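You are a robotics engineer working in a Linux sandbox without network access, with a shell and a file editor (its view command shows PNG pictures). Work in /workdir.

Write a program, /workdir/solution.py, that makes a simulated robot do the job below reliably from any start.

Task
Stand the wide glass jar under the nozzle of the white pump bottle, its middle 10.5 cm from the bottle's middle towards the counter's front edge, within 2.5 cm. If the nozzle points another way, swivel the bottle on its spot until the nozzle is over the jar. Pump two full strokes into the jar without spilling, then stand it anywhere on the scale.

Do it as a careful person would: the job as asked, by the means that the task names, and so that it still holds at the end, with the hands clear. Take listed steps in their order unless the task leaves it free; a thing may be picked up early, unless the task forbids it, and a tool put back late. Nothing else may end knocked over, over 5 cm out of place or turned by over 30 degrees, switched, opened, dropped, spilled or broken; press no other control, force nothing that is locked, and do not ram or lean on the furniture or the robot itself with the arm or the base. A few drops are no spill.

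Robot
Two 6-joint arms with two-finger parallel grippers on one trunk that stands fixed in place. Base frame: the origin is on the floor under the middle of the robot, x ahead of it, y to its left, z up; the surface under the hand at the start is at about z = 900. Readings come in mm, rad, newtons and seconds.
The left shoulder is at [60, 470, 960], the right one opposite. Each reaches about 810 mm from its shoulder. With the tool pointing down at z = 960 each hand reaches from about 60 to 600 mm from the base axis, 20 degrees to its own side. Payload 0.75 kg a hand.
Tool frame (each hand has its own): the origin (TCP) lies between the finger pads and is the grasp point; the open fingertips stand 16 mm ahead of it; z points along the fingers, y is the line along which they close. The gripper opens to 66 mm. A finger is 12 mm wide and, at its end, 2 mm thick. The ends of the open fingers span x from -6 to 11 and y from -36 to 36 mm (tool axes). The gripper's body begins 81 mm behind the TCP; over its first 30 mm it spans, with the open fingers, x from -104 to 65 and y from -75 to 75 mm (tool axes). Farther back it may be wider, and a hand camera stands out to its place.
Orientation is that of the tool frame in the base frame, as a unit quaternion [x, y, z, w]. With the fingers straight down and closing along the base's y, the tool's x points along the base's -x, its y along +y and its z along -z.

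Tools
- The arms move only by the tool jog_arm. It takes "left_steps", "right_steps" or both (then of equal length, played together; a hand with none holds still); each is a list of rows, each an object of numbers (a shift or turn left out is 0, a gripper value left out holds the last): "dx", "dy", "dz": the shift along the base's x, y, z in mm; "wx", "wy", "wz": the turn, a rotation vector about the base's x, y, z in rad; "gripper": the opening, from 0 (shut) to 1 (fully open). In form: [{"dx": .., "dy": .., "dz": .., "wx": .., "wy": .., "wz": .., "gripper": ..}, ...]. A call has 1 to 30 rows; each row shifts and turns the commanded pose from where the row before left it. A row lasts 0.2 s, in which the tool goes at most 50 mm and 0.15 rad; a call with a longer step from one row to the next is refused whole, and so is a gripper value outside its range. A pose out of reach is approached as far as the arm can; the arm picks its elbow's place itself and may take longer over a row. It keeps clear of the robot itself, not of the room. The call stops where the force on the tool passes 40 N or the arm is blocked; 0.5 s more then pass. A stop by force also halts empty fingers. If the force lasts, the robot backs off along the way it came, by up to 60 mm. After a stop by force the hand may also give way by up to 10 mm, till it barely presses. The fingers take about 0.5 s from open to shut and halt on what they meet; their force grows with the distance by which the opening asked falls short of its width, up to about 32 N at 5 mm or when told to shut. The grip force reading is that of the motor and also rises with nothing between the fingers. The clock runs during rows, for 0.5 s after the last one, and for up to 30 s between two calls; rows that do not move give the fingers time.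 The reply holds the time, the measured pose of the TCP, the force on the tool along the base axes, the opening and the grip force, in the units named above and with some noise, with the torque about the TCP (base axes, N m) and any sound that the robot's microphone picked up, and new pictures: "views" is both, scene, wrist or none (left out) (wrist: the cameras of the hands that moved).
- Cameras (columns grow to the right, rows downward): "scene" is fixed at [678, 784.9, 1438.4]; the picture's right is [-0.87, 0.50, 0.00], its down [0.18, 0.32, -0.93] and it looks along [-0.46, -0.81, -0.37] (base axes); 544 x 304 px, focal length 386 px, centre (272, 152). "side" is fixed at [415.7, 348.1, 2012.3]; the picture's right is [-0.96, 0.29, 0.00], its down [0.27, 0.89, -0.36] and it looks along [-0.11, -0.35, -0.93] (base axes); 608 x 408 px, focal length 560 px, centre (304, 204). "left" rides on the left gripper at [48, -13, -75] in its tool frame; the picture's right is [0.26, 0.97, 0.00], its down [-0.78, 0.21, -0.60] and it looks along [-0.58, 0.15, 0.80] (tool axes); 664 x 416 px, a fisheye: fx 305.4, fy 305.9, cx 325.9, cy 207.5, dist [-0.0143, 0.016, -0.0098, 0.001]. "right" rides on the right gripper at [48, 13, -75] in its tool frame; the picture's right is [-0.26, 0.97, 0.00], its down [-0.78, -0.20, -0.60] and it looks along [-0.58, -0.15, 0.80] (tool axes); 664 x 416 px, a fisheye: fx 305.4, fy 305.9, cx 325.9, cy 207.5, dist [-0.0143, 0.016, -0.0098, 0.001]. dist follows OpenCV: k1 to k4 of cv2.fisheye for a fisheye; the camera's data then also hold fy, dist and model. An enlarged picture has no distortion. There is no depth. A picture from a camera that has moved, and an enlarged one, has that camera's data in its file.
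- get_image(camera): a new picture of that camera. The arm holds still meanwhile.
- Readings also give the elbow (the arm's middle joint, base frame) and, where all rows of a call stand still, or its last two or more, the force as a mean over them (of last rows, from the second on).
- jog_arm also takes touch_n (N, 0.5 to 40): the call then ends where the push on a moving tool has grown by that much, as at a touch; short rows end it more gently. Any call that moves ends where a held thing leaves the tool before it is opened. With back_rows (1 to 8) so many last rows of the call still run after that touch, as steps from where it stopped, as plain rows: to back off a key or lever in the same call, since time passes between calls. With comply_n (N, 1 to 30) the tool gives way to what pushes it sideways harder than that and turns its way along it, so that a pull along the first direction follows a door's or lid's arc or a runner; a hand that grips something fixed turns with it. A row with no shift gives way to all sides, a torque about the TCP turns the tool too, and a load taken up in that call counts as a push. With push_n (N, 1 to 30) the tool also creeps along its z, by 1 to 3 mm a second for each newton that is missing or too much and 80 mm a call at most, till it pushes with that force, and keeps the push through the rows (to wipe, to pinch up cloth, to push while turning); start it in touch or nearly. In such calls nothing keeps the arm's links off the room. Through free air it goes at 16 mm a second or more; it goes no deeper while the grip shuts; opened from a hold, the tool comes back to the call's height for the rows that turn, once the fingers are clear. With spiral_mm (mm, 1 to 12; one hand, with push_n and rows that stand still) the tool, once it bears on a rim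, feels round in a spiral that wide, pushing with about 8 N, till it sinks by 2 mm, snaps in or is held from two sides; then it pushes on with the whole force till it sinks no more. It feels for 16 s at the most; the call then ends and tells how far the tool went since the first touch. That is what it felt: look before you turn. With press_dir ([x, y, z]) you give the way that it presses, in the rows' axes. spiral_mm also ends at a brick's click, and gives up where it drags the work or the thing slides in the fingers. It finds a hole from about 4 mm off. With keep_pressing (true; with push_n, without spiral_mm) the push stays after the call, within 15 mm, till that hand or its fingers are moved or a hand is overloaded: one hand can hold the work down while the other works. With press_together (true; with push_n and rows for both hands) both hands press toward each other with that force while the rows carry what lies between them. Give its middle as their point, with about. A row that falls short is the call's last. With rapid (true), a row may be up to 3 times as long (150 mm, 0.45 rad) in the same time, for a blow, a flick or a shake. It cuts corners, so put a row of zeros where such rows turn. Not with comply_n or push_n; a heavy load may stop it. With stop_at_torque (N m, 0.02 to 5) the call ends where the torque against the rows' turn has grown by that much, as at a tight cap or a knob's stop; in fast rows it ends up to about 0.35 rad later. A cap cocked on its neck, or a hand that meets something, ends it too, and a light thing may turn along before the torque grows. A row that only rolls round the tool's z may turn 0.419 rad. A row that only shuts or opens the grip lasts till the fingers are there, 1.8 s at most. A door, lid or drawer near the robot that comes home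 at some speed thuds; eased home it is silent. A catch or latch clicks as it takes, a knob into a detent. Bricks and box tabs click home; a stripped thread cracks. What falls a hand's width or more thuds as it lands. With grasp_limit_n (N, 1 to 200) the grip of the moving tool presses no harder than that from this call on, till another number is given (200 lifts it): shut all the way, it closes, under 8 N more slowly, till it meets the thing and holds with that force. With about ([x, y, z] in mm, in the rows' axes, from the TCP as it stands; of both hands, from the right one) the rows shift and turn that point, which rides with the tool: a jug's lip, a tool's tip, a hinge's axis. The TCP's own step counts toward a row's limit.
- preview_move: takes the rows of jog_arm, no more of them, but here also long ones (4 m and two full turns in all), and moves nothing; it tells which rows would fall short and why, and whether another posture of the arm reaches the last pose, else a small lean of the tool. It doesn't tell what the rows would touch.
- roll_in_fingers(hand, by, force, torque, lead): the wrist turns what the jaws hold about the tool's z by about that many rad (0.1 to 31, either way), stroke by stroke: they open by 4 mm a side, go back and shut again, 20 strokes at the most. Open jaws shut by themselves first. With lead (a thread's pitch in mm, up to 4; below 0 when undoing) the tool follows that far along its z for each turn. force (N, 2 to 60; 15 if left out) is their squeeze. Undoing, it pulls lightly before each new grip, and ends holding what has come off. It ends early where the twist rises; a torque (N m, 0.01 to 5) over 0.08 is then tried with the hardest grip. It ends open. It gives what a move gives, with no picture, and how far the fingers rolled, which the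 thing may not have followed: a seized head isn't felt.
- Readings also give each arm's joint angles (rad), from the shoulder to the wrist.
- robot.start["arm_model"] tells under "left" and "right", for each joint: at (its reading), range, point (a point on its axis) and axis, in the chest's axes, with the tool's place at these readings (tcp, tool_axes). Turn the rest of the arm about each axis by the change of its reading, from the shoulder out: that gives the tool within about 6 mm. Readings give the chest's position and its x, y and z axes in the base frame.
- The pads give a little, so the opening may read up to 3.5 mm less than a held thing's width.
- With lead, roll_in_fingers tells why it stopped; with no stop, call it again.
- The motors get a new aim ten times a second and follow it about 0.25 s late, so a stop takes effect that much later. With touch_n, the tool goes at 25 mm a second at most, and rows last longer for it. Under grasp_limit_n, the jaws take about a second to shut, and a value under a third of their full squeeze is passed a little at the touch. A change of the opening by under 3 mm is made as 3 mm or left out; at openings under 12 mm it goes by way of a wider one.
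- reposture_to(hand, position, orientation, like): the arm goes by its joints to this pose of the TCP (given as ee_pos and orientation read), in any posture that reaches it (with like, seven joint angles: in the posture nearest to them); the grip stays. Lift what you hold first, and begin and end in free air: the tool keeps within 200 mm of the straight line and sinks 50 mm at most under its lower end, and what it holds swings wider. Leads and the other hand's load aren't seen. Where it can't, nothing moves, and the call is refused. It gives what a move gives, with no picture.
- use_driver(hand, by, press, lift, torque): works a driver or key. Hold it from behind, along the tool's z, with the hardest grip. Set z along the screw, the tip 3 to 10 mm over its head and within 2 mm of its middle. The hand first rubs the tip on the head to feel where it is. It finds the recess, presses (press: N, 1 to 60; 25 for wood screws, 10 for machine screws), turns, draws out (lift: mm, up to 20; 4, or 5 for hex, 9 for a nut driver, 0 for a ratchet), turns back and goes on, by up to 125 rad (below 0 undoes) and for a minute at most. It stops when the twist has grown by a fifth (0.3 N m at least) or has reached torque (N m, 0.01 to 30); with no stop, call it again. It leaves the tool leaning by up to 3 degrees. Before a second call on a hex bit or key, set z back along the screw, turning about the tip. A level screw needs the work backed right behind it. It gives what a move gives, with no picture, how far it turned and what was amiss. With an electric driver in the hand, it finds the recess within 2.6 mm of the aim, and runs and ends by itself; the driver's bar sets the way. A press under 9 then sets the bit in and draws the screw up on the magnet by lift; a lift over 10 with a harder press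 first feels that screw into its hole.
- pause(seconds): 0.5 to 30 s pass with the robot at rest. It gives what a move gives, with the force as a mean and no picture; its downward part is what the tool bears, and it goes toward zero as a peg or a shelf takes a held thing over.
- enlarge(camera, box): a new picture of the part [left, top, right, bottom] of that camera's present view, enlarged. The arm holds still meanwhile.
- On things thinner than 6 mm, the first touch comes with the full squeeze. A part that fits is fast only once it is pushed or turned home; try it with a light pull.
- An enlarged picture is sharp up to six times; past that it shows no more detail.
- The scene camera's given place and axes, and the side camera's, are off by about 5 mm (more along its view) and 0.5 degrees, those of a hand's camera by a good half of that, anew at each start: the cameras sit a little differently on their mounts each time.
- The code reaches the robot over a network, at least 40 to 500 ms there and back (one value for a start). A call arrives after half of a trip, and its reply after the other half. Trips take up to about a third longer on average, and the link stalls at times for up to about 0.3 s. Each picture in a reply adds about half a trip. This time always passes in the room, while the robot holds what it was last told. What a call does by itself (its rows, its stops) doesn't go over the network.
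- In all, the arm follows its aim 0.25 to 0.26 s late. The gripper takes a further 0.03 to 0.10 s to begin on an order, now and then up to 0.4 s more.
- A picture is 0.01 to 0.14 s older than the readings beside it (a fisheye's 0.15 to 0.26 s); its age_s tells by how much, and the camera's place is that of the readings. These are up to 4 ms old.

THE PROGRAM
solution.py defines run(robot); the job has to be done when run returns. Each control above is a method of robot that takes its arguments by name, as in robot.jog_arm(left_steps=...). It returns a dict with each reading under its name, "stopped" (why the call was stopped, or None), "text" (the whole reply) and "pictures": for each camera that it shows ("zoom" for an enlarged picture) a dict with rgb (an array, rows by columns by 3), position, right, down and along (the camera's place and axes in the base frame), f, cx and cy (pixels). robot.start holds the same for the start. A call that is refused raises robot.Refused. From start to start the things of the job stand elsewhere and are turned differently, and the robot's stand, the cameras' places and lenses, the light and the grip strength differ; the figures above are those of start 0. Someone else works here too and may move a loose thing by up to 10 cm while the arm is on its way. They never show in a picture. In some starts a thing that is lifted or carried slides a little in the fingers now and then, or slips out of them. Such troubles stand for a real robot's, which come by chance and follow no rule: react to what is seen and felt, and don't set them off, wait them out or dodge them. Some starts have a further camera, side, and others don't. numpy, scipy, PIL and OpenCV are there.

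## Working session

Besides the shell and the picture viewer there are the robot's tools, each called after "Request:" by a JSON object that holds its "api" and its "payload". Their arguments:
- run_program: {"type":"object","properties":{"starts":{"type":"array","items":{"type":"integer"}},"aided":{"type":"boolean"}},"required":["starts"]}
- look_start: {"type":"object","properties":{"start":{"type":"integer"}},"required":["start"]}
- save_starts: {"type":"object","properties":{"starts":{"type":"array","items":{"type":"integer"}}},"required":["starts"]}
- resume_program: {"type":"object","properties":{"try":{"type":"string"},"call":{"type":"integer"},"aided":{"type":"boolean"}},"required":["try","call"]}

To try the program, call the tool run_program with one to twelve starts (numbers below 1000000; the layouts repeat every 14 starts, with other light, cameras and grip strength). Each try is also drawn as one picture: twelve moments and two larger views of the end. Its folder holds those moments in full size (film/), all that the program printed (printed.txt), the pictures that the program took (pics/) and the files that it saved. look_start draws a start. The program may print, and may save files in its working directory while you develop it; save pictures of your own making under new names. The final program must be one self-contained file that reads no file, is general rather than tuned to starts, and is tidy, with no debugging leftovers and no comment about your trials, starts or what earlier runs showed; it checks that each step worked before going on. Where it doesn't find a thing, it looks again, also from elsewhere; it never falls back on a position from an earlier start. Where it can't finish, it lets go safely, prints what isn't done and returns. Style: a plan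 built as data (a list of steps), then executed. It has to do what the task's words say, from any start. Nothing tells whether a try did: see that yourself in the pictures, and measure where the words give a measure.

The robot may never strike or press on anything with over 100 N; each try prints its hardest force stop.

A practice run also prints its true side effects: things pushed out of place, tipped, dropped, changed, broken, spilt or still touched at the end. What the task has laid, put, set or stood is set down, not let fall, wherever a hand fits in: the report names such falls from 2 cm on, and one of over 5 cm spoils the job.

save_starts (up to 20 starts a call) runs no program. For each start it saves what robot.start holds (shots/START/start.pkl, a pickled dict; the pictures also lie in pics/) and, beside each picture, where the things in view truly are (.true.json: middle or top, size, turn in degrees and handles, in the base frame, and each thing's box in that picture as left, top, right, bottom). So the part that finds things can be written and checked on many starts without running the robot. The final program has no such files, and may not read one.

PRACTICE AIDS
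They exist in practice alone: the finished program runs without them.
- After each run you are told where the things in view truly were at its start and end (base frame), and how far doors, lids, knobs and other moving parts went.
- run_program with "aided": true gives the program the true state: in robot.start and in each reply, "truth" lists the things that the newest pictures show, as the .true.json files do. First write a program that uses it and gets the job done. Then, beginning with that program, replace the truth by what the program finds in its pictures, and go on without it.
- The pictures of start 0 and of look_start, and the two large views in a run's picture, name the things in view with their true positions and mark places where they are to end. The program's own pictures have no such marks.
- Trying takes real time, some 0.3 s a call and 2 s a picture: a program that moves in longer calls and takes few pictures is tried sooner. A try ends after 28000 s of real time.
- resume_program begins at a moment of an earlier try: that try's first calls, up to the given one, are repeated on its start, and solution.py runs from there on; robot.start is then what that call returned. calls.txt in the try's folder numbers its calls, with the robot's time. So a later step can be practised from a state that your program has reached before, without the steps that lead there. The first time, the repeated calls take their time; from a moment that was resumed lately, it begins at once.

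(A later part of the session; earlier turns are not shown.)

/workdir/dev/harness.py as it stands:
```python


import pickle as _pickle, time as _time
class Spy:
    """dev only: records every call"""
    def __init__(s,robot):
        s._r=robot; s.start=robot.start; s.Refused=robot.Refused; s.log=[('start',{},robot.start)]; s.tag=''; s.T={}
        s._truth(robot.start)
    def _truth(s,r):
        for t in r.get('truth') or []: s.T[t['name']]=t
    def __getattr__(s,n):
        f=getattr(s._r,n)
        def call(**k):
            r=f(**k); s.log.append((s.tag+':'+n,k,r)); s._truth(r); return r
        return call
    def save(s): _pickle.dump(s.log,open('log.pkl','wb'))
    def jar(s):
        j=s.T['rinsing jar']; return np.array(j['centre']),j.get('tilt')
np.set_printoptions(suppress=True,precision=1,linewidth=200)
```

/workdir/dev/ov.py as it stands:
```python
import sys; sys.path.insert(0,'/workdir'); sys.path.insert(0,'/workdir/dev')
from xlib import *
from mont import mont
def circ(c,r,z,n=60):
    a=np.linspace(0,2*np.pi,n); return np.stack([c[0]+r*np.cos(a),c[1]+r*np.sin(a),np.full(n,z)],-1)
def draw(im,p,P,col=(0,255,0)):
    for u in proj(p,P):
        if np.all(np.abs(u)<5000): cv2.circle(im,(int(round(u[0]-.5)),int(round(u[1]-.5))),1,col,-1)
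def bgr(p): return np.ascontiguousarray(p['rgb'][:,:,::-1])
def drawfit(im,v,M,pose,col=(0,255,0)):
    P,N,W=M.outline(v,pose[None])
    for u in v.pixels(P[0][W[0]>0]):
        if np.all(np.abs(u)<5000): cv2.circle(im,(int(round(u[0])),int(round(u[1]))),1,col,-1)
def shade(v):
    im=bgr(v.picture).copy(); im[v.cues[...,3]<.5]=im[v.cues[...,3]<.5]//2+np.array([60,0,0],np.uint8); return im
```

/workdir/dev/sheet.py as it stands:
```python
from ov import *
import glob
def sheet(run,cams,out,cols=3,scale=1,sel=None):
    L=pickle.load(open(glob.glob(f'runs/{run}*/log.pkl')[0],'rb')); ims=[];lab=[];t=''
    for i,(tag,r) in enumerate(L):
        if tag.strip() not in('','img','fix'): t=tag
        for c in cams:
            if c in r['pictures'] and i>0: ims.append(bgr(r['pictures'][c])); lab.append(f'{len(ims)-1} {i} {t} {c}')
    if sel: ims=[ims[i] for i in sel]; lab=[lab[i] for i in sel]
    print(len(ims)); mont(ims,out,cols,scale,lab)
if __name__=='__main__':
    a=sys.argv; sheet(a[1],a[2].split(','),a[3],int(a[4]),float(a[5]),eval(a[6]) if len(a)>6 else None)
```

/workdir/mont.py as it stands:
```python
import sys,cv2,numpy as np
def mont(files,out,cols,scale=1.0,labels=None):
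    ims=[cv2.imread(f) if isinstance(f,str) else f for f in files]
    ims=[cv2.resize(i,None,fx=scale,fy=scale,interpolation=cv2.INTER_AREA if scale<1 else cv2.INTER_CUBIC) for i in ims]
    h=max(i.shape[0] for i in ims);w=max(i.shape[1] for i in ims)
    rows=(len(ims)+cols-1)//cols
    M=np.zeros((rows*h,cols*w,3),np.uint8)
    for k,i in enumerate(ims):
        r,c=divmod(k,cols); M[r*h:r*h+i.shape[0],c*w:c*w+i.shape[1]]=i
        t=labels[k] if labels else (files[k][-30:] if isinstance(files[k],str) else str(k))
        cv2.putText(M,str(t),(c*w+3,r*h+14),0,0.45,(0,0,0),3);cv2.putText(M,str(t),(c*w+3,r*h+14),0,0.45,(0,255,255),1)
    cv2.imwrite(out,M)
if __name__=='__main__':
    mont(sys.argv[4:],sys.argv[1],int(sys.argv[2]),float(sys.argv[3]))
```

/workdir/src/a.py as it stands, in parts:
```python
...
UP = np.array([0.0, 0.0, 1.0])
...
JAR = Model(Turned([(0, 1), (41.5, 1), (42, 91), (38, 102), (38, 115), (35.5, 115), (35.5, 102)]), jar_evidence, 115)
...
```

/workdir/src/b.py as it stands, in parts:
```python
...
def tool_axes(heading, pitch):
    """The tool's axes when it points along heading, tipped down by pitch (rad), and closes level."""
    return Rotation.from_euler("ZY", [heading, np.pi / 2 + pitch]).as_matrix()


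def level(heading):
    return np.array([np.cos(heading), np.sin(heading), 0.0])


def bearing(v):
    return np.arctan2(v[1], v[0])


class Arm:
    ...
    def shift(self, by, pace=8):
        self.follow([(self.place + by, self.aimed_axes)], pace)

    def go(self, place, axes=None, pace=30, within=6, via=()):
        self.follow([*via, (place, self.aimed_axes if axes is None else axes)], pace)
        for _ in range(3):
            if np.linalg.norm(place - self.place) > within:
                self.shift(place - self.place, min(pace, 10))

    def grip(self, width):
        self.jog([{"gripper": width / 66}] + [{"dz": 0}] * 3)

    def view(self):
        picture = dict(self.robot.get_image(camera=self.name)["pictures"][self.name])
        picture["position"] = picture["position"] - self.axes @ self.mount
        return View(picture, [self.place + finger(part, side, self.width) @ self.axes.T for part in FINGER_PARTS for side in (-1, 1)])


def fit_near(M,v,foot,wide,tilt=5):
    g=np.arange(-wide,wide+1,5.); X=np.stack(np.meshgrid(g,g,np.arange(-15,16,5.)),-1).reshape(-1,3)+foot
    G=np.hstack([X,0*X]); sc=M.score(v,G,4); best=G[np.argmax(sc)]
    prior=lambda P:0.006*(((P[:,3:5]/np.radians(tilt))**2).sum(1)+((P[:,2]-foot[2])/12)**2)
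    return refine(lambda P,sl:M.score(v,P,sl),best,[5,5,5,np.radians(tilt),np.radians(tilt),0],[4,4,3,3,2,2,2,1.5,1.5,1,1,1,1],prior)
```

```bash
cd /workdir; cat runs/007_start3/printed.txt; cat > dev/ov2.py <<'E'
import sys,glob,pickle; sys.path.insert(0,'/workdir'); sys.path.insert(0,'/workdir/dev')
import numpy as np, cv2
from mont import mont
def load(run): return pickle.load(open(sorted(glob.glob(f'/workdir/runs/{run}*/log.pkl'))[0],'rb'))
def bgr(p): return np.ascontiguousarray(p['rgb'][:,:,::-1])
if __name__=='__main__':
    a=sys.argv; L=load(a[1]); ims=[];lab=[]
    for i,(tag,k,r) in enumerate(L):
        for c in a[2].split(','):
            if c in r['pictures'] and i>0: ims.append(bgr(r['pictures'][c])); lab.append(f'{len(ims)-1} #{i} {tag.split(":")[0]} {c}')
    print(len(ims))
    if len(a)>6: sel=eval(a[6]); ims=[ims[i] for i in sel]; lab=[lab[i] for i in sel]
    mont(ims,a[3],int(a[4]),float(a[5]),lab)
E
python3 dev/ov2.py 007 right v/a.png 3 0.9 "[0,1,3,4,8,9,23,24,25]"
```

```text
mount [ 3.  -2.3  0.9]
== pitch 50 h 6
  fit 0.5 [ 3.8  1.8 -4.7] [-0.3 -3.3] hand-want [-32.8 -44.1  77.4]
  fit 0.38 [ 2.9 -0.1 -3.4] [-1.6 -2.9] hand-want [-4.9 -6.7 32.1]
  fit 0.4 [ 8.8  2.2 -3.4] [ 2.2 -2. ] hand-want [-6.1 -2.4 -3.1]
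  fit 0.4 [ 2.2 -1.  -0.4] [-0.5 -3.2] hand-want [ 7.   3.1 -2.5]
    in tcp [ 305.1 -126.9 1016.2] w 40.0 jar [ 326. -150.  957.] 0
    shut tcp [ 306.  -127.7 1016.1] w 4.1 jar [ 346. -149.  964.] 12
    lift tcp [ 306.4 -127.3 1029.1] w 4.1 jar [ 345. -148.  976.] 10
    back tcp [ 304.2 -128.3 1026.8] w 4.1 jar [ 343. -149.  974.] 10
      z 5.5
      z 1.099999999999909
      z 0.1999999999999318
    down tcp [ 302.8 -128.5 1016.8] w 4.1 jar [ 342. -148.  964.] 11
    open tcp [ 302.7 -128.7 1017.2] w 40.0 jar [ 349. -148.  959.] 3
    up tcp [ 303.3 -127.8 1055.8] w 40.0 jar [ 352. -146.  957.] 0
== pitch 50 h 10
  fit 0.46 [ 3.2  0.8 -3.8] [-0.9 -3.1] hand-want [-31.9 -39.4  79. ]
  fit 0.18 [  9.3 -86.5  10.6] [ 4.3 -3.3] hand-want [21.5  7.2 19.3]
  fit 0.15 [ -1.2 -87.9   6.1] [-2.  -7.9] hand-want [11.4  1.1 10.9]
  fit 0.15 [ -4.  -93.    3.9] [-4.7  2.9] hand-want [ 0.9  3.7 -2.7]
    in tcp [ 287.3 -138.8 1026. ] w 40.0 jar [320. -71. 957.] 0
    shut tcp [ 286.6 -138.8 1025.3] w 0.0 jar [320. -71. 957.] 0
    lift tcp [ 286.4 -138.6 1040.2] w 0.0 jar [320. -71. 957.] 0
    back tcp [ 286.7 -139.4 1042.5] w 0.0 jar [320. -71. 957.] 0
      z 6.5
      z 3.099999999999909
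      z -2.8999999999999773
      z -9.200000000000045
      z -15.299999999999955
      z -21.0
      z -26.799999999999955
    down tcp [ 284.9 -141.6  997.5] w 0.0 jar [320. -71. 957.] 0
    open tcp [ 285.2 -141.4  998. ] w 40.0 jar [320. -71. 957.] 0
    up tcp [ 285.2 -140.3 1033.6] w 40.0 jar [320. -71. 957.] 0
== pitch 50 h 1
  fit 0.36 [ 3.8  3.2 -4.5] [-0.4 -4.4] hand-want [-29.5 -45.9  74.5]
  fit 0.45 [ 4.4  0.4 -3.6] [ 2.2 -3. ] hand-want [-4.7 -5.7 32.2]
  fit 0.44 [ 6.1  2.8 -2. ] [ 0.9 -2.3] hand-want [-2.  -1.6 -2.4]
  fit 0.42 [ 5.2  2.4 -2.9] [ 0.8 -2. ] hand-want [ 1.9 -0.1  1.5]
    in tcp [ 295.1  -50.9 1013.8] w 40.0 jar [320. -71. 957.] 0
    shut tcp [ 295.5  -50.8 1013.8] w 4.6 jar [339. -68. 964.] 13
    lift tcp [ 296.2  -49.8 1025.3] w 4.6 jar [338. -69. 976.] 12
    back tcp [ 294.6  -51.8 1026.9] w 4.6 jar [336. -71. 977.] 12
      z 4.400000000000091
      z 0.6000000000000227
      z -0.1999999999999318
    down tcp [ 293.2  -53.3 1013.8] w 4.6 jar [336. -70. 964.] 13
    open tcp [ 292.9  -54.2 1013.6] w 39.7 jar [343. -73. 961.] 7
    up tcp [ 293.   -53.3 1058.1] w 39.4 jar [345. -65. 957.] 0
== pitch 50 h -15
  fit 0.37 [ 5.   2.5 -6.2] [-0.3 -1.7] hand-want [-31.7 -49.1  75.9]
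  fit 0.41 [ 5.6  1.1 -2.8] [ 2.5 -3.2] hand-want [-7.1 -8.1 31.8]
  fit 0.39 [ 7.1  3.9 -0.5] [-4.6  0.6] hand-want [0.8 0.8 2.7]
  fit 0.37 [10.5  7.4 -1.6] [-5.4  2.1] hand-want [-2.2 -2.5  3.2]
    in tcp [ 320.6  -43.5 1001. ] w 39.4 jar [344. -66. 958.] 1
    shut tcp [ 321.4  -45.4 1001.4] w 10.4 jar [346. -72. 960.] 4
    lift tcp [ 322.9  -46.5 1016.7] w 6.1 jar [359. -66. 978.] 13
    back tcp [ 320.7  -43.8 1014.6] w 6.1 jar [356. -64. 976.] 13
      z 5.7000000000000455
      z 2.8999999999999773
      z 2.6000000000000227
    down tcp [ 318.1  -43.9 1003.3] w 6.1 jar [355. -63. 965.] 15
    open tcp [ 317.9  -44.1 1003.7] w 40.0 jar [361. -65. 964.] 11
    up tcp [ 318.8  -43.3 1064.3] w 40.0 jar [367. -54. 957.] 0
== pitch 42 h 6
  fit 0.42 [10.3  3.3 -7.8] [ 4.4 -0.5] hand-want [-37.6 -46.4  76.1]
  fit 0.42 [ 4.6 -0.1 -3.9] [ 1.7 -2. ] hand-want [ 2.1 -6.1 32.2]
  fit 0.42 [ 6.1  1.5 -1.8] [ 1.3 -1.7] hand-want [-1.9 -1.7 -3.4]
  fit 0.44 [ 3.7 -0.4 -1.1] [ 1.  -1.5] hand-want [ 1.2  2.  -0.9]
    in tcp [ 341.1  -32.7 1018.5] w 40.0 jar [367. -54. 957.] 0
    shut tcp [ 342.1  -31.9 1017. ] w 3.8 jar [385. -51. 965.] 14
    lift tcp [ 343.1  -30.3 1030.2] w 3.8 jar [385. -51. 978.] 13
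    back tcp [ 341.   -32.4 1037.7] w 3.8 jar [383. -53. 986.] 13
      z 12.900000000000091
      z 9.0
      z 2.8999999999999773
      z -1.2999999999999545
      z -1.6000000000000227
    down tcp [ 338.4  -30.8 1016.6] w 3.8 jar [382. -49. 965.] 14
    open tcp [ 338.5  -30.7 1017. ] w 40.0 jar [390. -53. 962.] 8
    up tcp [ 339.4  -29.8 1055.9] w 40.0 jar [394. -48. 957.] 0
== pitch 58 h 6
  fit 0.3 [ 86.   30.7 -26.7] [-1.5 -0.3] hand-want [-115.7  -74.7  101.8]
  fit 0.11 [ 88.2  41.  -42.2] [4.8 0.1] hand-want [ -7.7 -17.   47.4]
  fit 0.09 [ 95.7  40.8 -44.5] [-7.2 -5.4] hand-want [-6.7  0.2  9. ]
  fit 0.18 [110.4  48.3 -55.9] [ 4.1 -5.1] hand-want [-15.7  -4.1   6.9]
    in tcp [460.3  19.4 971.1] w 40.0 jar [394. -48. 957.] 0
    shut tcp [460.7  18.5 971.2] w 0.0 jar [394. -48. 957.] 0
    lift tcp [460.4  18.5 983.5] w 0.0 jar [394. -48. 957.] 0
    back tcp [461.5  15.2 987.6] w 0.0 jar [372. -77. 957.] 0
      z 7.5
      z 3.3999999999999773
      z 1.2999999999999545
      z -0.8999999999999773
      z -2.800000000000068
    down tcp [456.7  25.9 969.6] w 0.0 jar [372. -78. 958.] 0
    open tcp [455.3  26.5 969.7] w 40.0 jar [371. -78. 957.] 0
    up tcp [ 455.    27.1 1008.7] w 40.0 jar [371. -78. 957.] 0
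30
```

View /workdir/v/a.png

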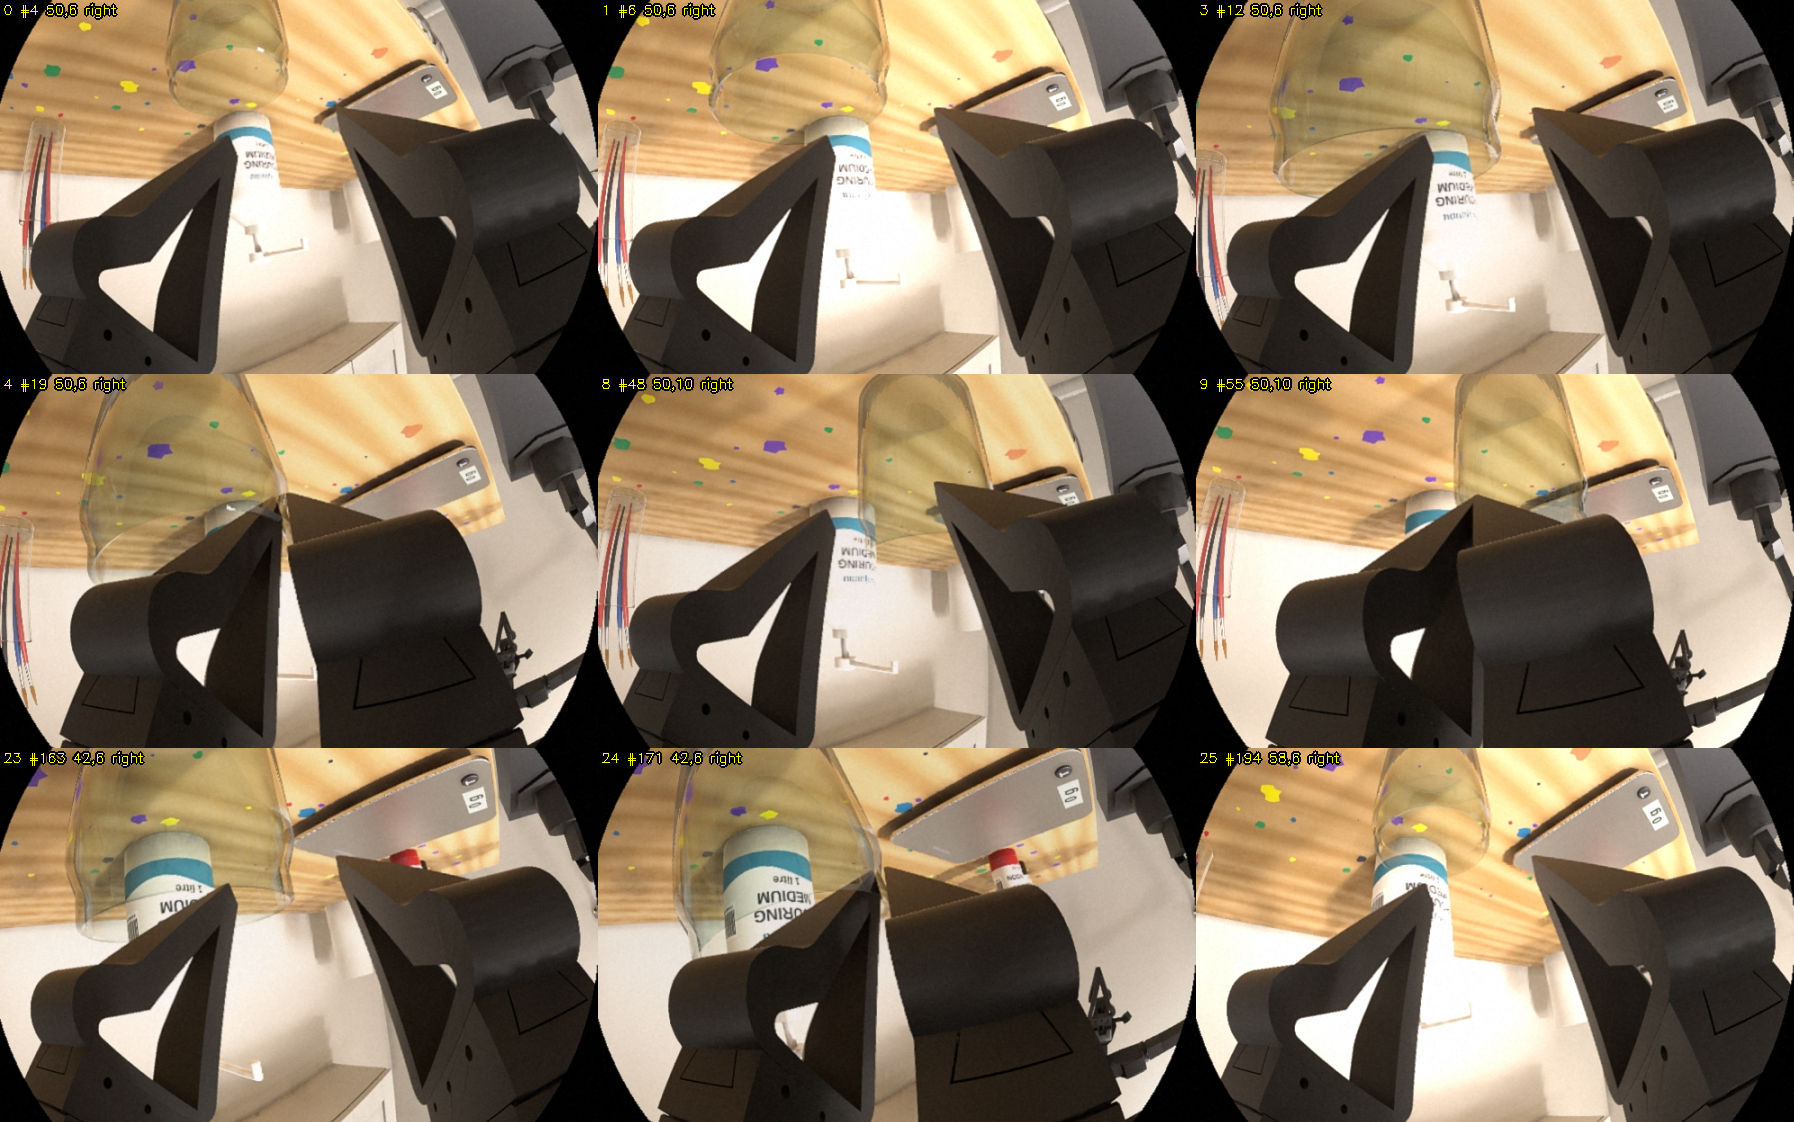

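```bash
cd /workdir; python3 -c "
import sys; sys.path.insert(0,'dev')
from ov2 import *
L=load('007')
for i in (13,15,18):
    print([t for t in L[i][2]['truth'] if 'jar' in t['name']], L[i][0])
print([t for t in L[-3][2]['truth'] if 'bottle' in t['name'] and 'medium' in t['name']])
"
cat > dev/e2.py <<'E'
def run(robot):
    r=Spy(robot)
    try: main(r)
    finally: r.save()
def main(r):
    a=Arm(r,'right',-1); print('mount',a.mount)
    def pose(jar,pitch,h,cant,back):
        lean=Rotation.from_rotvec(jar[3:]).as_matrix(); rim=jar[:3]+[0,0,115]
        hd=bearing(rim-a.shoulder); hd+=np.arcsin(36.5/np.linalg.norm((rim-a.shoulder)[:2]))
        R=lean@tool_axes(hd,np.radians(pitch)); f=lean@level(hd)
        return rim+36.5*R[:,1]+h*lean[:,2]-back*f,Rotation.from_rotvec(np.radians(cant)*f).as_matrix()@R,lean[:,2],f
    def tr(t):
        r.get_image(camera='scene'); J,ti=r.jar(); d=J-J0
        print('   ',t,'tcp',a.place,'w',a.width,'jar',J,'tilt',ti,'yaw',r.T['rinsing jar']['yaw'],'fwd/in/up',np.array([d@f,-d@np.cross(UP,f),d[2]]))
    for pitch,h,cant,back in [(50,6,12,10),(50,0,12,10),(50,-5,12,10),(50,10,12,10),(50,3,18,10),(50,3,12,18),(42,3,12,10)]:
        r.tag=f'{pitch},{h},{cant},{back}'; print('== pitch',pitch,'h',h,'cant',cant,'back',back)
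        for k in range(3):
            r.get_image(camera='scene'); J0=r.jar()[0]; jar=np.r_[J0[:2],900,0,0,0]
            p,R,up,f=pose(jar,pitch,h,cant,back); a.go(p+70*up-110*f,R); a.grip(40); ok=True
            for off in (35*UP-10*f,0*UP):
                v=a.view()
                if np.linalg.norm(r.jar()[0]-J0)>15: ok=False; print('moved'); break
                jar,sc=fit_near(JAR,v,jar[:3],15); p,R,up,f=pose(jar,pitch,h,cant,back)
                print('  fit',round(sc,2),jar[:3]-[*r.jar()[0][:2],900],np.degrees(jar[3:5]),'hand-want',a.place-p)
                a.go(p+off,R,pace=8,within=2.5)
            if ok: break
        jar,sc=fit_near(JAR,a.view(),jar[:3],10); p,R,up,f=pose(jar,pitch,h,cant,back)
        print('  fit',round(sc,2),jar[:3]-[*r.jar()[0][:2],900],np.degrees(jar[3:5]),'hand-want',a.place-p)
        tr('in'); z0=a.place.copy()
        a.grip(0); tr('shut')
        try:
            a.go(a.place+15*UP,pace=6,within=4); tr('lift'); a.view()
            a.go(a.place+[30,30,0],pace=12); a.go(z0+15*UP,pace=12); tr('back')
            a.shift((z0[2]-a.place[2]-6)*UP,4); zs=[a.place[2]-z0[2]]
            for i in range(4):
                z=a.place[2]; a.shift(-6*UP,3); zs.append(a.place[2]-z0[2])
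                if z-a.place[2]<2: break
            print('      z',np.array(zs)); a.shift(8*UP); tr('down')
        except Trouble as e: print(e)
        a.grip(40); tr('open')
        a.go(a.place+(45-h)*UP,pace=8); tr('up')
E
cat src/a.py src/b.py dev/harness.py dev/e2.py > solution.py
```

```text
[{'name': 'rinsing jar', 'centre': [326.0, -150.0, 957.0], 'size': [84.0, 84.0, 115.0], 'yaw': -83.0, 'tilt': 0, 'foot_top_z': [900.0, 1015.0]}] 50,6:get_image
[{'name': 'rinsing jar', 'centre': [346.0, -149.0, 964.0], 'size': [84.0, 84.0, 115.0], 'yaw': -72.0, 'tilt': 12, 'foot_top_z': [896.0, 1032.0]}] 50,6:get_image
[{'name': 'rinsing jar', 'centre': [345.0, -148.0, 976.0], 'size': [84.0, 84.0, 115.0], 'yaw': -72.0, 'tilt': 10, 'foot_top_z': [910.0, 1043.0]}] 50,6:get_image
[{'name': 'pouring medium bottle', 'centre': [535.0, 8.0, 991.0], 'size': [94.0, 94.0, 182.0], 'yaw': -110.0, 'tilt': 0, 'foot_top_z': [900.0, 1082.0]}]
```

Request:
{"api": "run_program", "payload": {"starts": [5], "aided": true}}

```text
start 5: the program ran to its end; ended at 216 s after 238 calls; force stops 0; side effects: none; picture: runs/008_start5/film.png
truly, at the start (base frame, mm): rinsing jar middle [293.0, -170.0, 957.0], turned -90.0 degrees; supply counter top [490.0, 0.0, 900.0], turned -90.0 degrees; pouring medium pump middle [505.0, 19.0, 1114.0], slid to -0.0 (shut 0.0, open 20.0); kitchen scale pan top [351.0, 200.0, 918.0], turned -90.0 degrees; lid middle [401.0, 451.0, 1041.0], turned -98.0 degrees; lid middle [392.0, 356.0, 1041.0], turned -67.0 degrees; lid middle [423.0, 576.0, 1041.0], turned -94.0 degrees; large paint bottle middle [401.0, 451.0, 974.0], turned -98.0 degrees; large paint bottle middle [392.0, 356.0, 974.0], turned -67.0 degrees; large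 paint bottle middle [423.0, 576.0, 974.0], turned -94.0 degrees; painting rag middle [531.0, -561.0, 901.0], its own corners [[360.0, -419.0, 902.0], [389.0, -721.0, 902.0], [692.0, -697.0, 901.0], [663.0, -396.0, 901.0]], 100% lying open; kitchen scale middle [333.0, 200.0, 909.0], turned -90.0 degrees; art brush middle [635.0, -319.0, 1026.0], turned -72.0 degrees; art brush middle [645.0, -312.0, 1026.0], turned -40.0 degrees; kitchen scale tare button middle [247.0, 145.0, 919.0], slid to -0.0 (shut 0.0, open 2.0); art brush middle [643.0, -285.0, 1024.0], turned 5.0 degrees
truly, at the end (base frame, mm): rinsing jar middle [261.0, -250.0, 957.0], turned -122.0 degrees; supply counter top [490.0, 0.0, 900.0], turned -90.0 degrees; pouring medium pump middle [505.0, 19.0, 1114.0], slid to -0.0 (shut 0.0, open 20.0); kitchen scale pan top [351.0, 200.0, 918.0], turned -90.0 degrees; lid middle [401.0, 451.0, 1041.0], turned -98.0 degrees; lid middle [392.0, 356.0, 1041.0], turned -67.0 degrees; lid middle [423.0, 576.0, 1041.0], turned -94.0 degrees; large paint bottle middle [401.0, 451.0, 974.0], turned -98.0 degrees; large paint bottle middle [392.0, 356.0, 974.0], turned -67.0 degrees; large paint bottle middle [423.0, 576.0, 974.0], turned -94.0 degrees; kitchen scale middle [333.0, 200.0, 909.0], turned -90.0 degrees; pouring medium bottle middle [522.0, 19.0, 991.0], turned -90.0 degrees; kitchen scale tare button middle [247.0, 145.0, 919.0], slid to -0.0 (shut 0.0, open 2.0); art brush middle [635.0, -319.0, 1026.0], turned -72.0 degrees; tall glass middle [628.0, -299.0, 975.0], turned -90.0 degrees; art brush middle [643.0, -285.0, 1024.0], turned 5.0 degrees
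truly, parts that move: pouring medium pump slides from 0 (shut) to 20 (open) mm: -0 at the start, -0 to -0 on the way, -0 at the end; kitchen scale tare button slides from 0 (shut) to 2 (open) mm: -0 at the start, -0 to -0 on the way, -0 at the end; top supply chest drawer slides from 0 (shut) to 475 (open) mm: 0 at the start, 0 to 0 on the way, 0 at the end
3 1041.7] w 3.6 jar [ 279. -238.  972.] tilt 3 yaw -103.0 fwd/in/up [-6.2 -6.4 15. ]
      z [ 0.9 -0.8]
    down tcp [ 249.9 -219.1 1024.5] w 4.0 jar [ 277. -238.  958.] tilt 0 yaw -102.0 fwd/in/up [-7.7 -7.9  1. ]
    open tcp [ 250.6 -219.9 1024.6] w 39.6 jar [ 277. -239.  958.] tilt 1 yaw -102.0 fwd/in/up [-8.4 -7.3  1. ]
    up tcp [ 251.3 -219.  1069.2] w 39.9 jar [ 277. -238.  957.] tilt 0 yaw -102.0 fwd/in/up [-7.7 -7.9  0. ]
== pitch 50 h 3 cant 12 back 18
  fit 0.51 [ 1.8  6.1 13.6] [ 3.7 -0.2] hand-want [-69.9 -93.6  56. ]
  fit 0.44 [0.2 5.1 7.8] [ 3.5 -3.5] hand-want [-4.3 -6.  42.8]
  fit 0.36 [ 3.8 -0.   8.5] [2.1 3.8] hand-want [-3.3  5.4 -3.8]
    in tcp [ 237.9 -225.2 1025.6] w 39.3 jar [ 276. -238.  958.] tilt 0 yaw -101.0 fwd/in/up [-0.6 -0.8  1. ]
    shut tcp [ 237.7 -227.  1023.2] w 5.6 jar [ 271. -249.  960.] tilt 4 yaw -116.0 fwd/in/up [-12.4   1.8   3. ]
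    lift tcp [ 236.6 -228.2 1035.8] w 5.3 jar [ 269. -249.  971.] tilt 3 yaw -116.0 fwd/in/up [-13.7   0.2  14. ]
    back tcp [ 236.9 -226.4 1040.9] w 5.3 jar [ 270. -248.  975.] tilt 3 yaw -116.0 fwd/in/up [-12.4   0.4  18. ]
      z [-1.  -1.7]
    down tcp [ 234.6 -228.  1023.9] w 5.3 jar [ 267. -249.  959.] tilt 3 yaw -116.0 fwd/in/up [-14.8  -1.4   2. ]
    open tcp [ 233.6 -229.  1022.5] w 40.3 jar [ 270. -248.  957.] tilt 0 yaw -116.0 fwd/in/up [-12.2   0.4   0. ]
    up tcp [ 234.  -229.3 1065.3] w 40.3 jar [ 270. -248.  957.] tilt 0 yaw -116.0 fwd/in/up [-12.2   0.4   0. ]
== pitch 42 h 3 cant 12 back 10
  fit 0.53 [ 7.4  7.4 13.4] [ 2.2 -1.3] hand-want [-75.2 -97.9  57.3]
  fit 0.47 [-0.3  3.4  7.3] [ 3.3 -1.7] hand-want [ 2.7 -2.5 41.1]
  fit 0.42 [5.3 3.7 8.7] [-0.5 -1.5] hand-want [-6.  -0.3  1.5]
    in tcp [ 234.1 -230.7 1027.1] w 40.3 jar [ 270. -248.  957.] tilt 0 yaw -116.0 fwd/in/up [0. 0. 0.]
    shut tcp [ 234.2 -230.8 1026.4] w 5.0 jar [ 264. -250.  959.] tilt 2 yaw -123.0 fwd/in/up [-5.2 -3.6  2. ]
    lift tcp [ 234.7 -230.3 1040.5] w 5.0 jar [ 263. -250.  971.] tilt 1 yaw -122.0 fwd/in/up [-5.7 -4.4 14. ]
    back tcp [ 233.7 -231.2 1042.5] w 5.0 jar [ 263. -251.  973.] tilt 0 yaw -122.0 fwd/in/up [-6.5 -3.8 16. ]
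      z [-0.2 -1. ]
    down tcp [ 232.1 -231.6 1026.4] w 5.0 jar [ 261. -249.  958.] tilt 0 yaw -123.0 fwd/in/up [-6.2 -6.6  1. ]
    open tcp [ 231.3 -232.2 1025.8] w 39.6 jar [ 261. -250.  958.] tilt 0 yaw -122.0 fwd/in/up [-7. -6.  1.]
    up tcp [ 230.9 -232.8 1069.4] w 39.9 jar [ 261. -250.  957.] tilt 0 yaw -122.0 fwd/in/up [-7. -6.  0.]
```

```bash
cd /workdir; cat runs/008*/printed.txt
```

```text
mount [-1.2  1.3  1.6]
== pitch 50 h 6 cant 12 back 10
  fit 0.39 [ 6.6 13.7  6.2] [1.5 1.2] hand-want [ -66.2 -105.7   62.5]
  fit 0.43 [0.5 7.7 5.3] [ 4.2 -2.9] hand-want [ 1.2 -1.  38.1]
  fit 0.29 [6.2 2.4 5.4] [3.5 1.9] hand-want [-6.6  4.9 -4.8]
    in tcp [ 256.8 -151.7 1023.5] w 39.9 jar [ 293. -170.  957.] tilt 0 yaw -90.0 fwd/in/up [0. 0. 0.]
    shut tcp [ 256.7 -151.6 1023.1] w 4.3 jar [ 289. -171.  959.] tilt 2 yaw -95.0 fwd/in/up [-2.9 -2.8  2. ]
    lift tcp [ 256.4 -151.7 1035.4] w 4.3 jar [ 288. -173.  970.] tilt 2 yaw -94.0 fwd/in/up [-4.8 -2.6 13. ]
    back tcp [ 256.2 -153.6 1035.1] w 4.3 jar [ 288. -174.  970.] tilt 1 yaw -94.0 fwd/in/up [-5.6 -2.  13. ]
      z [6.2 1.6 0. ]
    down tcp [ 254.3 -154.2 1023.2] w 4.3 jar [ 286. -173.  958.] tilt 1 yaw -94.0 fwd/in/up [-6.3 -4.2  1. ]
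    open tcp [ 253.6 -155.2 1022.3] w 40.3 jar [ 287. -173.  957.] tilt 0 yaw -94.0 fwd/in/up [-5.8 -3.4  0. ]
    up tcp [ 254.  -154.9 1061.8] w 40.3 jar [ 287. -173.  957.] tilt 0 yaw -94.0 fwd/in/up [-5.8 -3.4  0. ]
== pitch 50 h 0 cant 12 back 10
  fit 0.41 [10.5 19.8  3.4] [0.5 1.6] hand-want [ -68.9 -114.8   66.7]
  fit 0.44 [0.1 6.4 6.5] [ 3.1 -4.1] hand-want [ 5.6  6.7 36.2]
  fit 0.46 [2.8 1.2 7.7] [ 2.9 -2.1] hand-want [-2.4  6.2 -2.9]
    in tcp [ 251.2 -154.7 1019. ] w 40.3 jar [ 287. -173.  957.] tilt 0 yaw -94.0 fwd/in/up [0. 0. 0.]
    shut tcp [ 249.2 -154.4 1019.8] w 5.0 jar [ 283. -177.  960.] tilt 4 yaw -103.0 fwd/in/up [-5.3 -1.3  3. ]
    lift tcp [ 249.8 -154.8 1036.8] w 3.6 jar [ 288. -174.  978.] tilt 7 yaw -99.0 fwd/in/up [ 1.   1.4 21. ]
    back tcp [ 251.  -154.7 1034. ] w 3.6 jar [ 290. -173.  975.] tilt 8 yaw -98.0 fwd/in/up [ 2.7  2.5 18. ]
      z [2.2 2.1]
    down tcp [ 248.8 -156.1 1021. ] w 3.6 jar [ 288. -173.  963.] tilt 10 yaw -98.0 fwd/in/up [0.9 0.8 6. ]
    open tcp [ 248.1 -158.3 1019.6] w 39.6 jar [ 292. -175.  961.] tilt 6 yaw -97.0 fwd/in/up [1.2 5.3 4. ]
    up tcp [ 248.4 -158.9 1065.9] w 39.6 jar [ 296. -169.  957.] tilt 0 yaw -97.0 fwd/in/up [8.1 5.5 0. ]
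== pitch 50 h -5 cant 12 back 10
  fit 0.47 [ 5.4 10.9 10.2] [ 2.4 -1.2] hand-want [ -64.7 -105.3   59.1]
  fit 0.42 [1.7 5.9 5.3] [ 4.7 -3. ] hand-want [-2.3 -2.3 41.4]
  fit 0.41 [ 1.7 -4.2  7. ] [5.1 1.1] hand-want [ 0.5 11.5  0.1]
    in tcp [ 262.1 -151.7 1018.9] w 39.3 jar [ 296. -171.  959.] tilt 2 yaw -97.0 fwd/in/up [-1.5  1.1  2. ]
    shut tcp [ 261.8 -153.8 1015.6] w 6.6 jar [ 292. -175.  961.] tilt 6 yaw -102.0 fwd/in/up [-6.9 -0.   4. ]
    lift tcp [ 262.5 -154.9 1029.6] w 4.6 jar [ 296. -172.  972.] tilt 9 yaw -96.0 fwd/in/up [-1.5  1.7 15. ]
    back tcp [ 261.6 -152.7 1035.6] w 4.6 jar [ 295. -170.  978.] tilt 8 yaw -96.0 fwd/in/up [-0.1 -0.3 21. ]
      z [2.9 0.6 0.3]
    down tcp [ 258.  -153.6 1019.5] w 4.6 jar [ 293. -168.  963.] tilt 10 yaw -96.0 fwd/in/up [-0.4 -3.   6. ]
    open tcp [ 258.3 -154.1 1019.9] w 39.6 jar [ 297. -167.  962.] tilt 7 yaw -96.0 fwd/in/up [ 2.5 -0.3  5. ]
    up tcp [ 259.  -154.4 1070.1] w 39.6 jar [ 299. -160.  957.] tilt 0 yaw -95.0 fwd/in/up [ 9.1 -2.5  0. ]
== pitch 50 h 10 cant 12 back 10
  fit 0.4 [ 5.5 11.4  9.8] [ 3.6 -0.1] hand-want [ -65.1 -105.8   58.8]
  fit 0.49 [0.6 6.2 2.6] [ 4.5 -1.7] hand-want [ 0.4 -1.2 41.1]
  fit 0.41 [2.6 0.3 5.5] [ 3.9 -1. ] hand-want [-2.5  5.1 -2.9]
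    in tcp [ 262.8 -144.  1027.7] w 39.6 jar [ 299. -160.  957.] tilt 0 yaw -95.0 fwd/in/up [0. 0. 0.]
    shut tcp [ 262.6 -143.6 1027. ] w 3.6 jar [ 295. -161.  959.] tilt 3 yaw -99.0 fwd/in/up [-2.9 -2.8  2. ]
    lift tcp [ 262.4 -142.8 1040.6] w 3.6 jar [ 296. -163.  972.] tilt 3 yaw -99.0 fwd/in/up [-3.1 -0.9 15. ]
    back tcp [ 261.7 -144.6 1040.4] w 3.6 jar [ 295. -165.  972.] tilt 3 yaw -99.0 fwd/in/up [-5.4 -0.7 15. ]
      z [ 4.7  1.2 -0.5]
    down tcp [ 259.7 -144.7 1027.1] w 3.6 jar [ 292. -163.  959.] tilt 2 yaw -99.0 fwd/in/up [-6.2 -4.3  2. ]
    open tcp [ 259.8 -144.9 1027.1] w 39.6 jar [ 295. -164.  957.] tilt 0 yaw -98.0 fwd/in/up [-5.5 -1.2  0. ]
    up tcp [ 259.8 -145.2 1062.3] w 39.6 jar [ 295. -164.  957.] tilt 0 yaw -98.0 fwd/in/up [-5.5 -1.2  0. ]
== pitch 50 h 3 cant 18 back 10
  fit 0.41 [ 6.2 11.8  9.5] [ 1.3 -1.7] hand-want [ -66.4 -107.9   61.2]
moved
  fit 0.45 [ 3.9  3.  13.7] [ 4.1 -0.7] hand-want [-73.4 -90.8  55.4]
  fit 0.41 [0.2 3.1 7.8] [ 3.1 -1. ] hand-want [-1.6 -7.6 40.7]
  fit 0.38 [ 5.2 -2.1  6.4] [3.5 2.6] hand-want [-4.3  6.1 -0.9]
    in tcp [ 254.4 -218.1 1026. ] w 39.3 jar [ 288. -237.  958.] tilt 0 yaw -97.0 fwd/in/up [0. 0. 1.]
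    shut tcp [ 253.5 -218.9 1024.2] w 4.0 jar [ 281. -238.  958.] tilt 0 yaw -102.0 fwd/in/up [-5.2 -4.8  1. ]
    lift tcp [ 253.9 -218.8 1037.8] w 3.6 jar [ 279. -239.  969.] tilt 3 yaw -104.0 fwd/in/up [-7.  -5.7 12. ]
    back tcp [ 253.9 -218.3 1041.7] w 3.6 jar [ 279. -238.  972.] tilt 3 yaw -103.0 fwd/in/up [-6.2 -6.4 15. ]
      z [ 0.9 -0.8]
    down tcp [ 249.9 -219.1 1024.5] w 4.0 jar [ 277. -238.  958.] tilt 0 yaw -102.0 fwd/in/up [-7.7 -7.9  1. ]
    open tcp [ 250.6 -219.9 1024.6] w 39.6 jar [ 277. -239.  958.] tilt 1 yaw -102.0 fwd/in/up [-8.4 -7.3  1. ]
    up tcp [ 251.3 -219.  1069.2] w 39.9 jar [ 277. -238.  957.] tilt 0 yaw -102.0 fwd/in/up [-7.7 -7.9  0. ]
== pitch 50 h 3 cant 12 back 18
  fit 0.51 [ 1.8  6.1 13.6] [ 3.7 -0.2] hand-want [-69.9 -93.6  56. ]
  fit 0.44 [0.2 5.1 7.8] [ 3.5 -3.5] hand-want [-4.3 -6.  42.8]
  fit 0.36 [ 3.8 -0.   8.5] [2.1 3.8] hand-want [-3.3  5.4 -3.8]
    in tcp [ 237.9 -225.2 1025.6] w 39.3 jar [ 276. -238.  958.] tilt 0 yaw -101.0 fwd/in/up [-0.6 -0.8  1. ]
    shut tcp [ 237.7 -227.  1023.2] w 5.6 jar [ 271. -249.  960.] tilt 4 yaw -116.0 fwd/in/up [-12.4   1.8   3. ]
    lift tcp [ 236.6 -228.2 1035.8] w 5.3 jar [ 269. -249.  971.] tilt 3 yaw -116.0 fwd/in/up [-13.7   0.2  14. ]
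    back tcp [ 236.9 -226.4 1040.9] w 5.3 jar [ 270. -248.  975.] tilt 3 yaw -116.0 fwd/in/up [-12.4   0.4  18. ]
      z [-1.  -1.7]
    down tcp [ 234.6 -228.  1023.9] w 5.3 jar [ 267. -249.  959.] tilt 3 yaw -116.0 fwd/in/up [-14.8  -1.4   2. ]
    open tcp [ 233.6 -229.  1022.5] w 40.3 jar [ 270. -248.  957.] tilt 0 yaw -116.0 fwd/in/up [-12.2   0.4   0. ]
    up tcp [ 234.  -229.3 1065.3] w 40.3 jar [ 270. -248.  957.] tilt 0 yaw -116.0 fwd/in/up [-12.2   0.4   0. ]
== pitch 42 h 3 cant 12 back 10
  fit 0.53 [ 7.4  7.4 13.4] [ 2.2 -1.3] hand-want [-75.2 -97.9  57.3]
  fit 0.47 [-0.3  3.4  7.3] [ 3.3 -1.7] hand-want [ 2.7 -2.5 41.1]
  fit 0.42 [5.3 3.7 8.7] [-0.5 -1.5] hand-want [-6.  -0.3  1.5]
    in tcp [ 234.1 -230.7 1027.1] w 40.3 jar [ 270. -248.  957.] tilt 0 yaw -116.0 fwd/in/up [0. 0. 0.]
    shut tcp [ 234.2 -230.8 1026.4] w 5.0 jar [ 264. -250.  959.] tilt 2 yaw -123.0 fwd/in/up [-5.2 -3.6  2. ]
    lift tcp [ 234.7 -230.3 1040.5] w 5.0 jar [ 263. -250.  971.] tilt 1 yaw -122.0 fwd/in/up [-5.7 -4.4 14. ]
    back tcp [ 233.7 -231.2 1042.5] w 5.0 jar [ 263. -251.  973.] tilt 0 yaw -122.0 fwd/in/up [-6.5 -3.8 16. ]
      z [-0.2 -1. ]
    down tcp [ 232.1 -231.6 1026.4] w 5.0 jar [ 261. -249.  958.] tilt 0 yaw -123.0 fwd/in/up [-6.2 -6.6  1. ]
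    open tcp [ 231.3 -232.2 1025.8] w 39.6 jar [ 261. -250.  958.] tilt 0 yaw -122.0 fwd/in/up [-7. -6.  1.]
    up tcp [ 230.9 -232.8 1069.4] w 39.9 jar [ 261. -250.  957.] tilt 0 yaw -122.0 fwd/in/up [-7. -6.  0.]
```

```bash
cd /workdir; python3 dev/sheet.py 006 left v/a.png 2 1.2
```

```text
4
```

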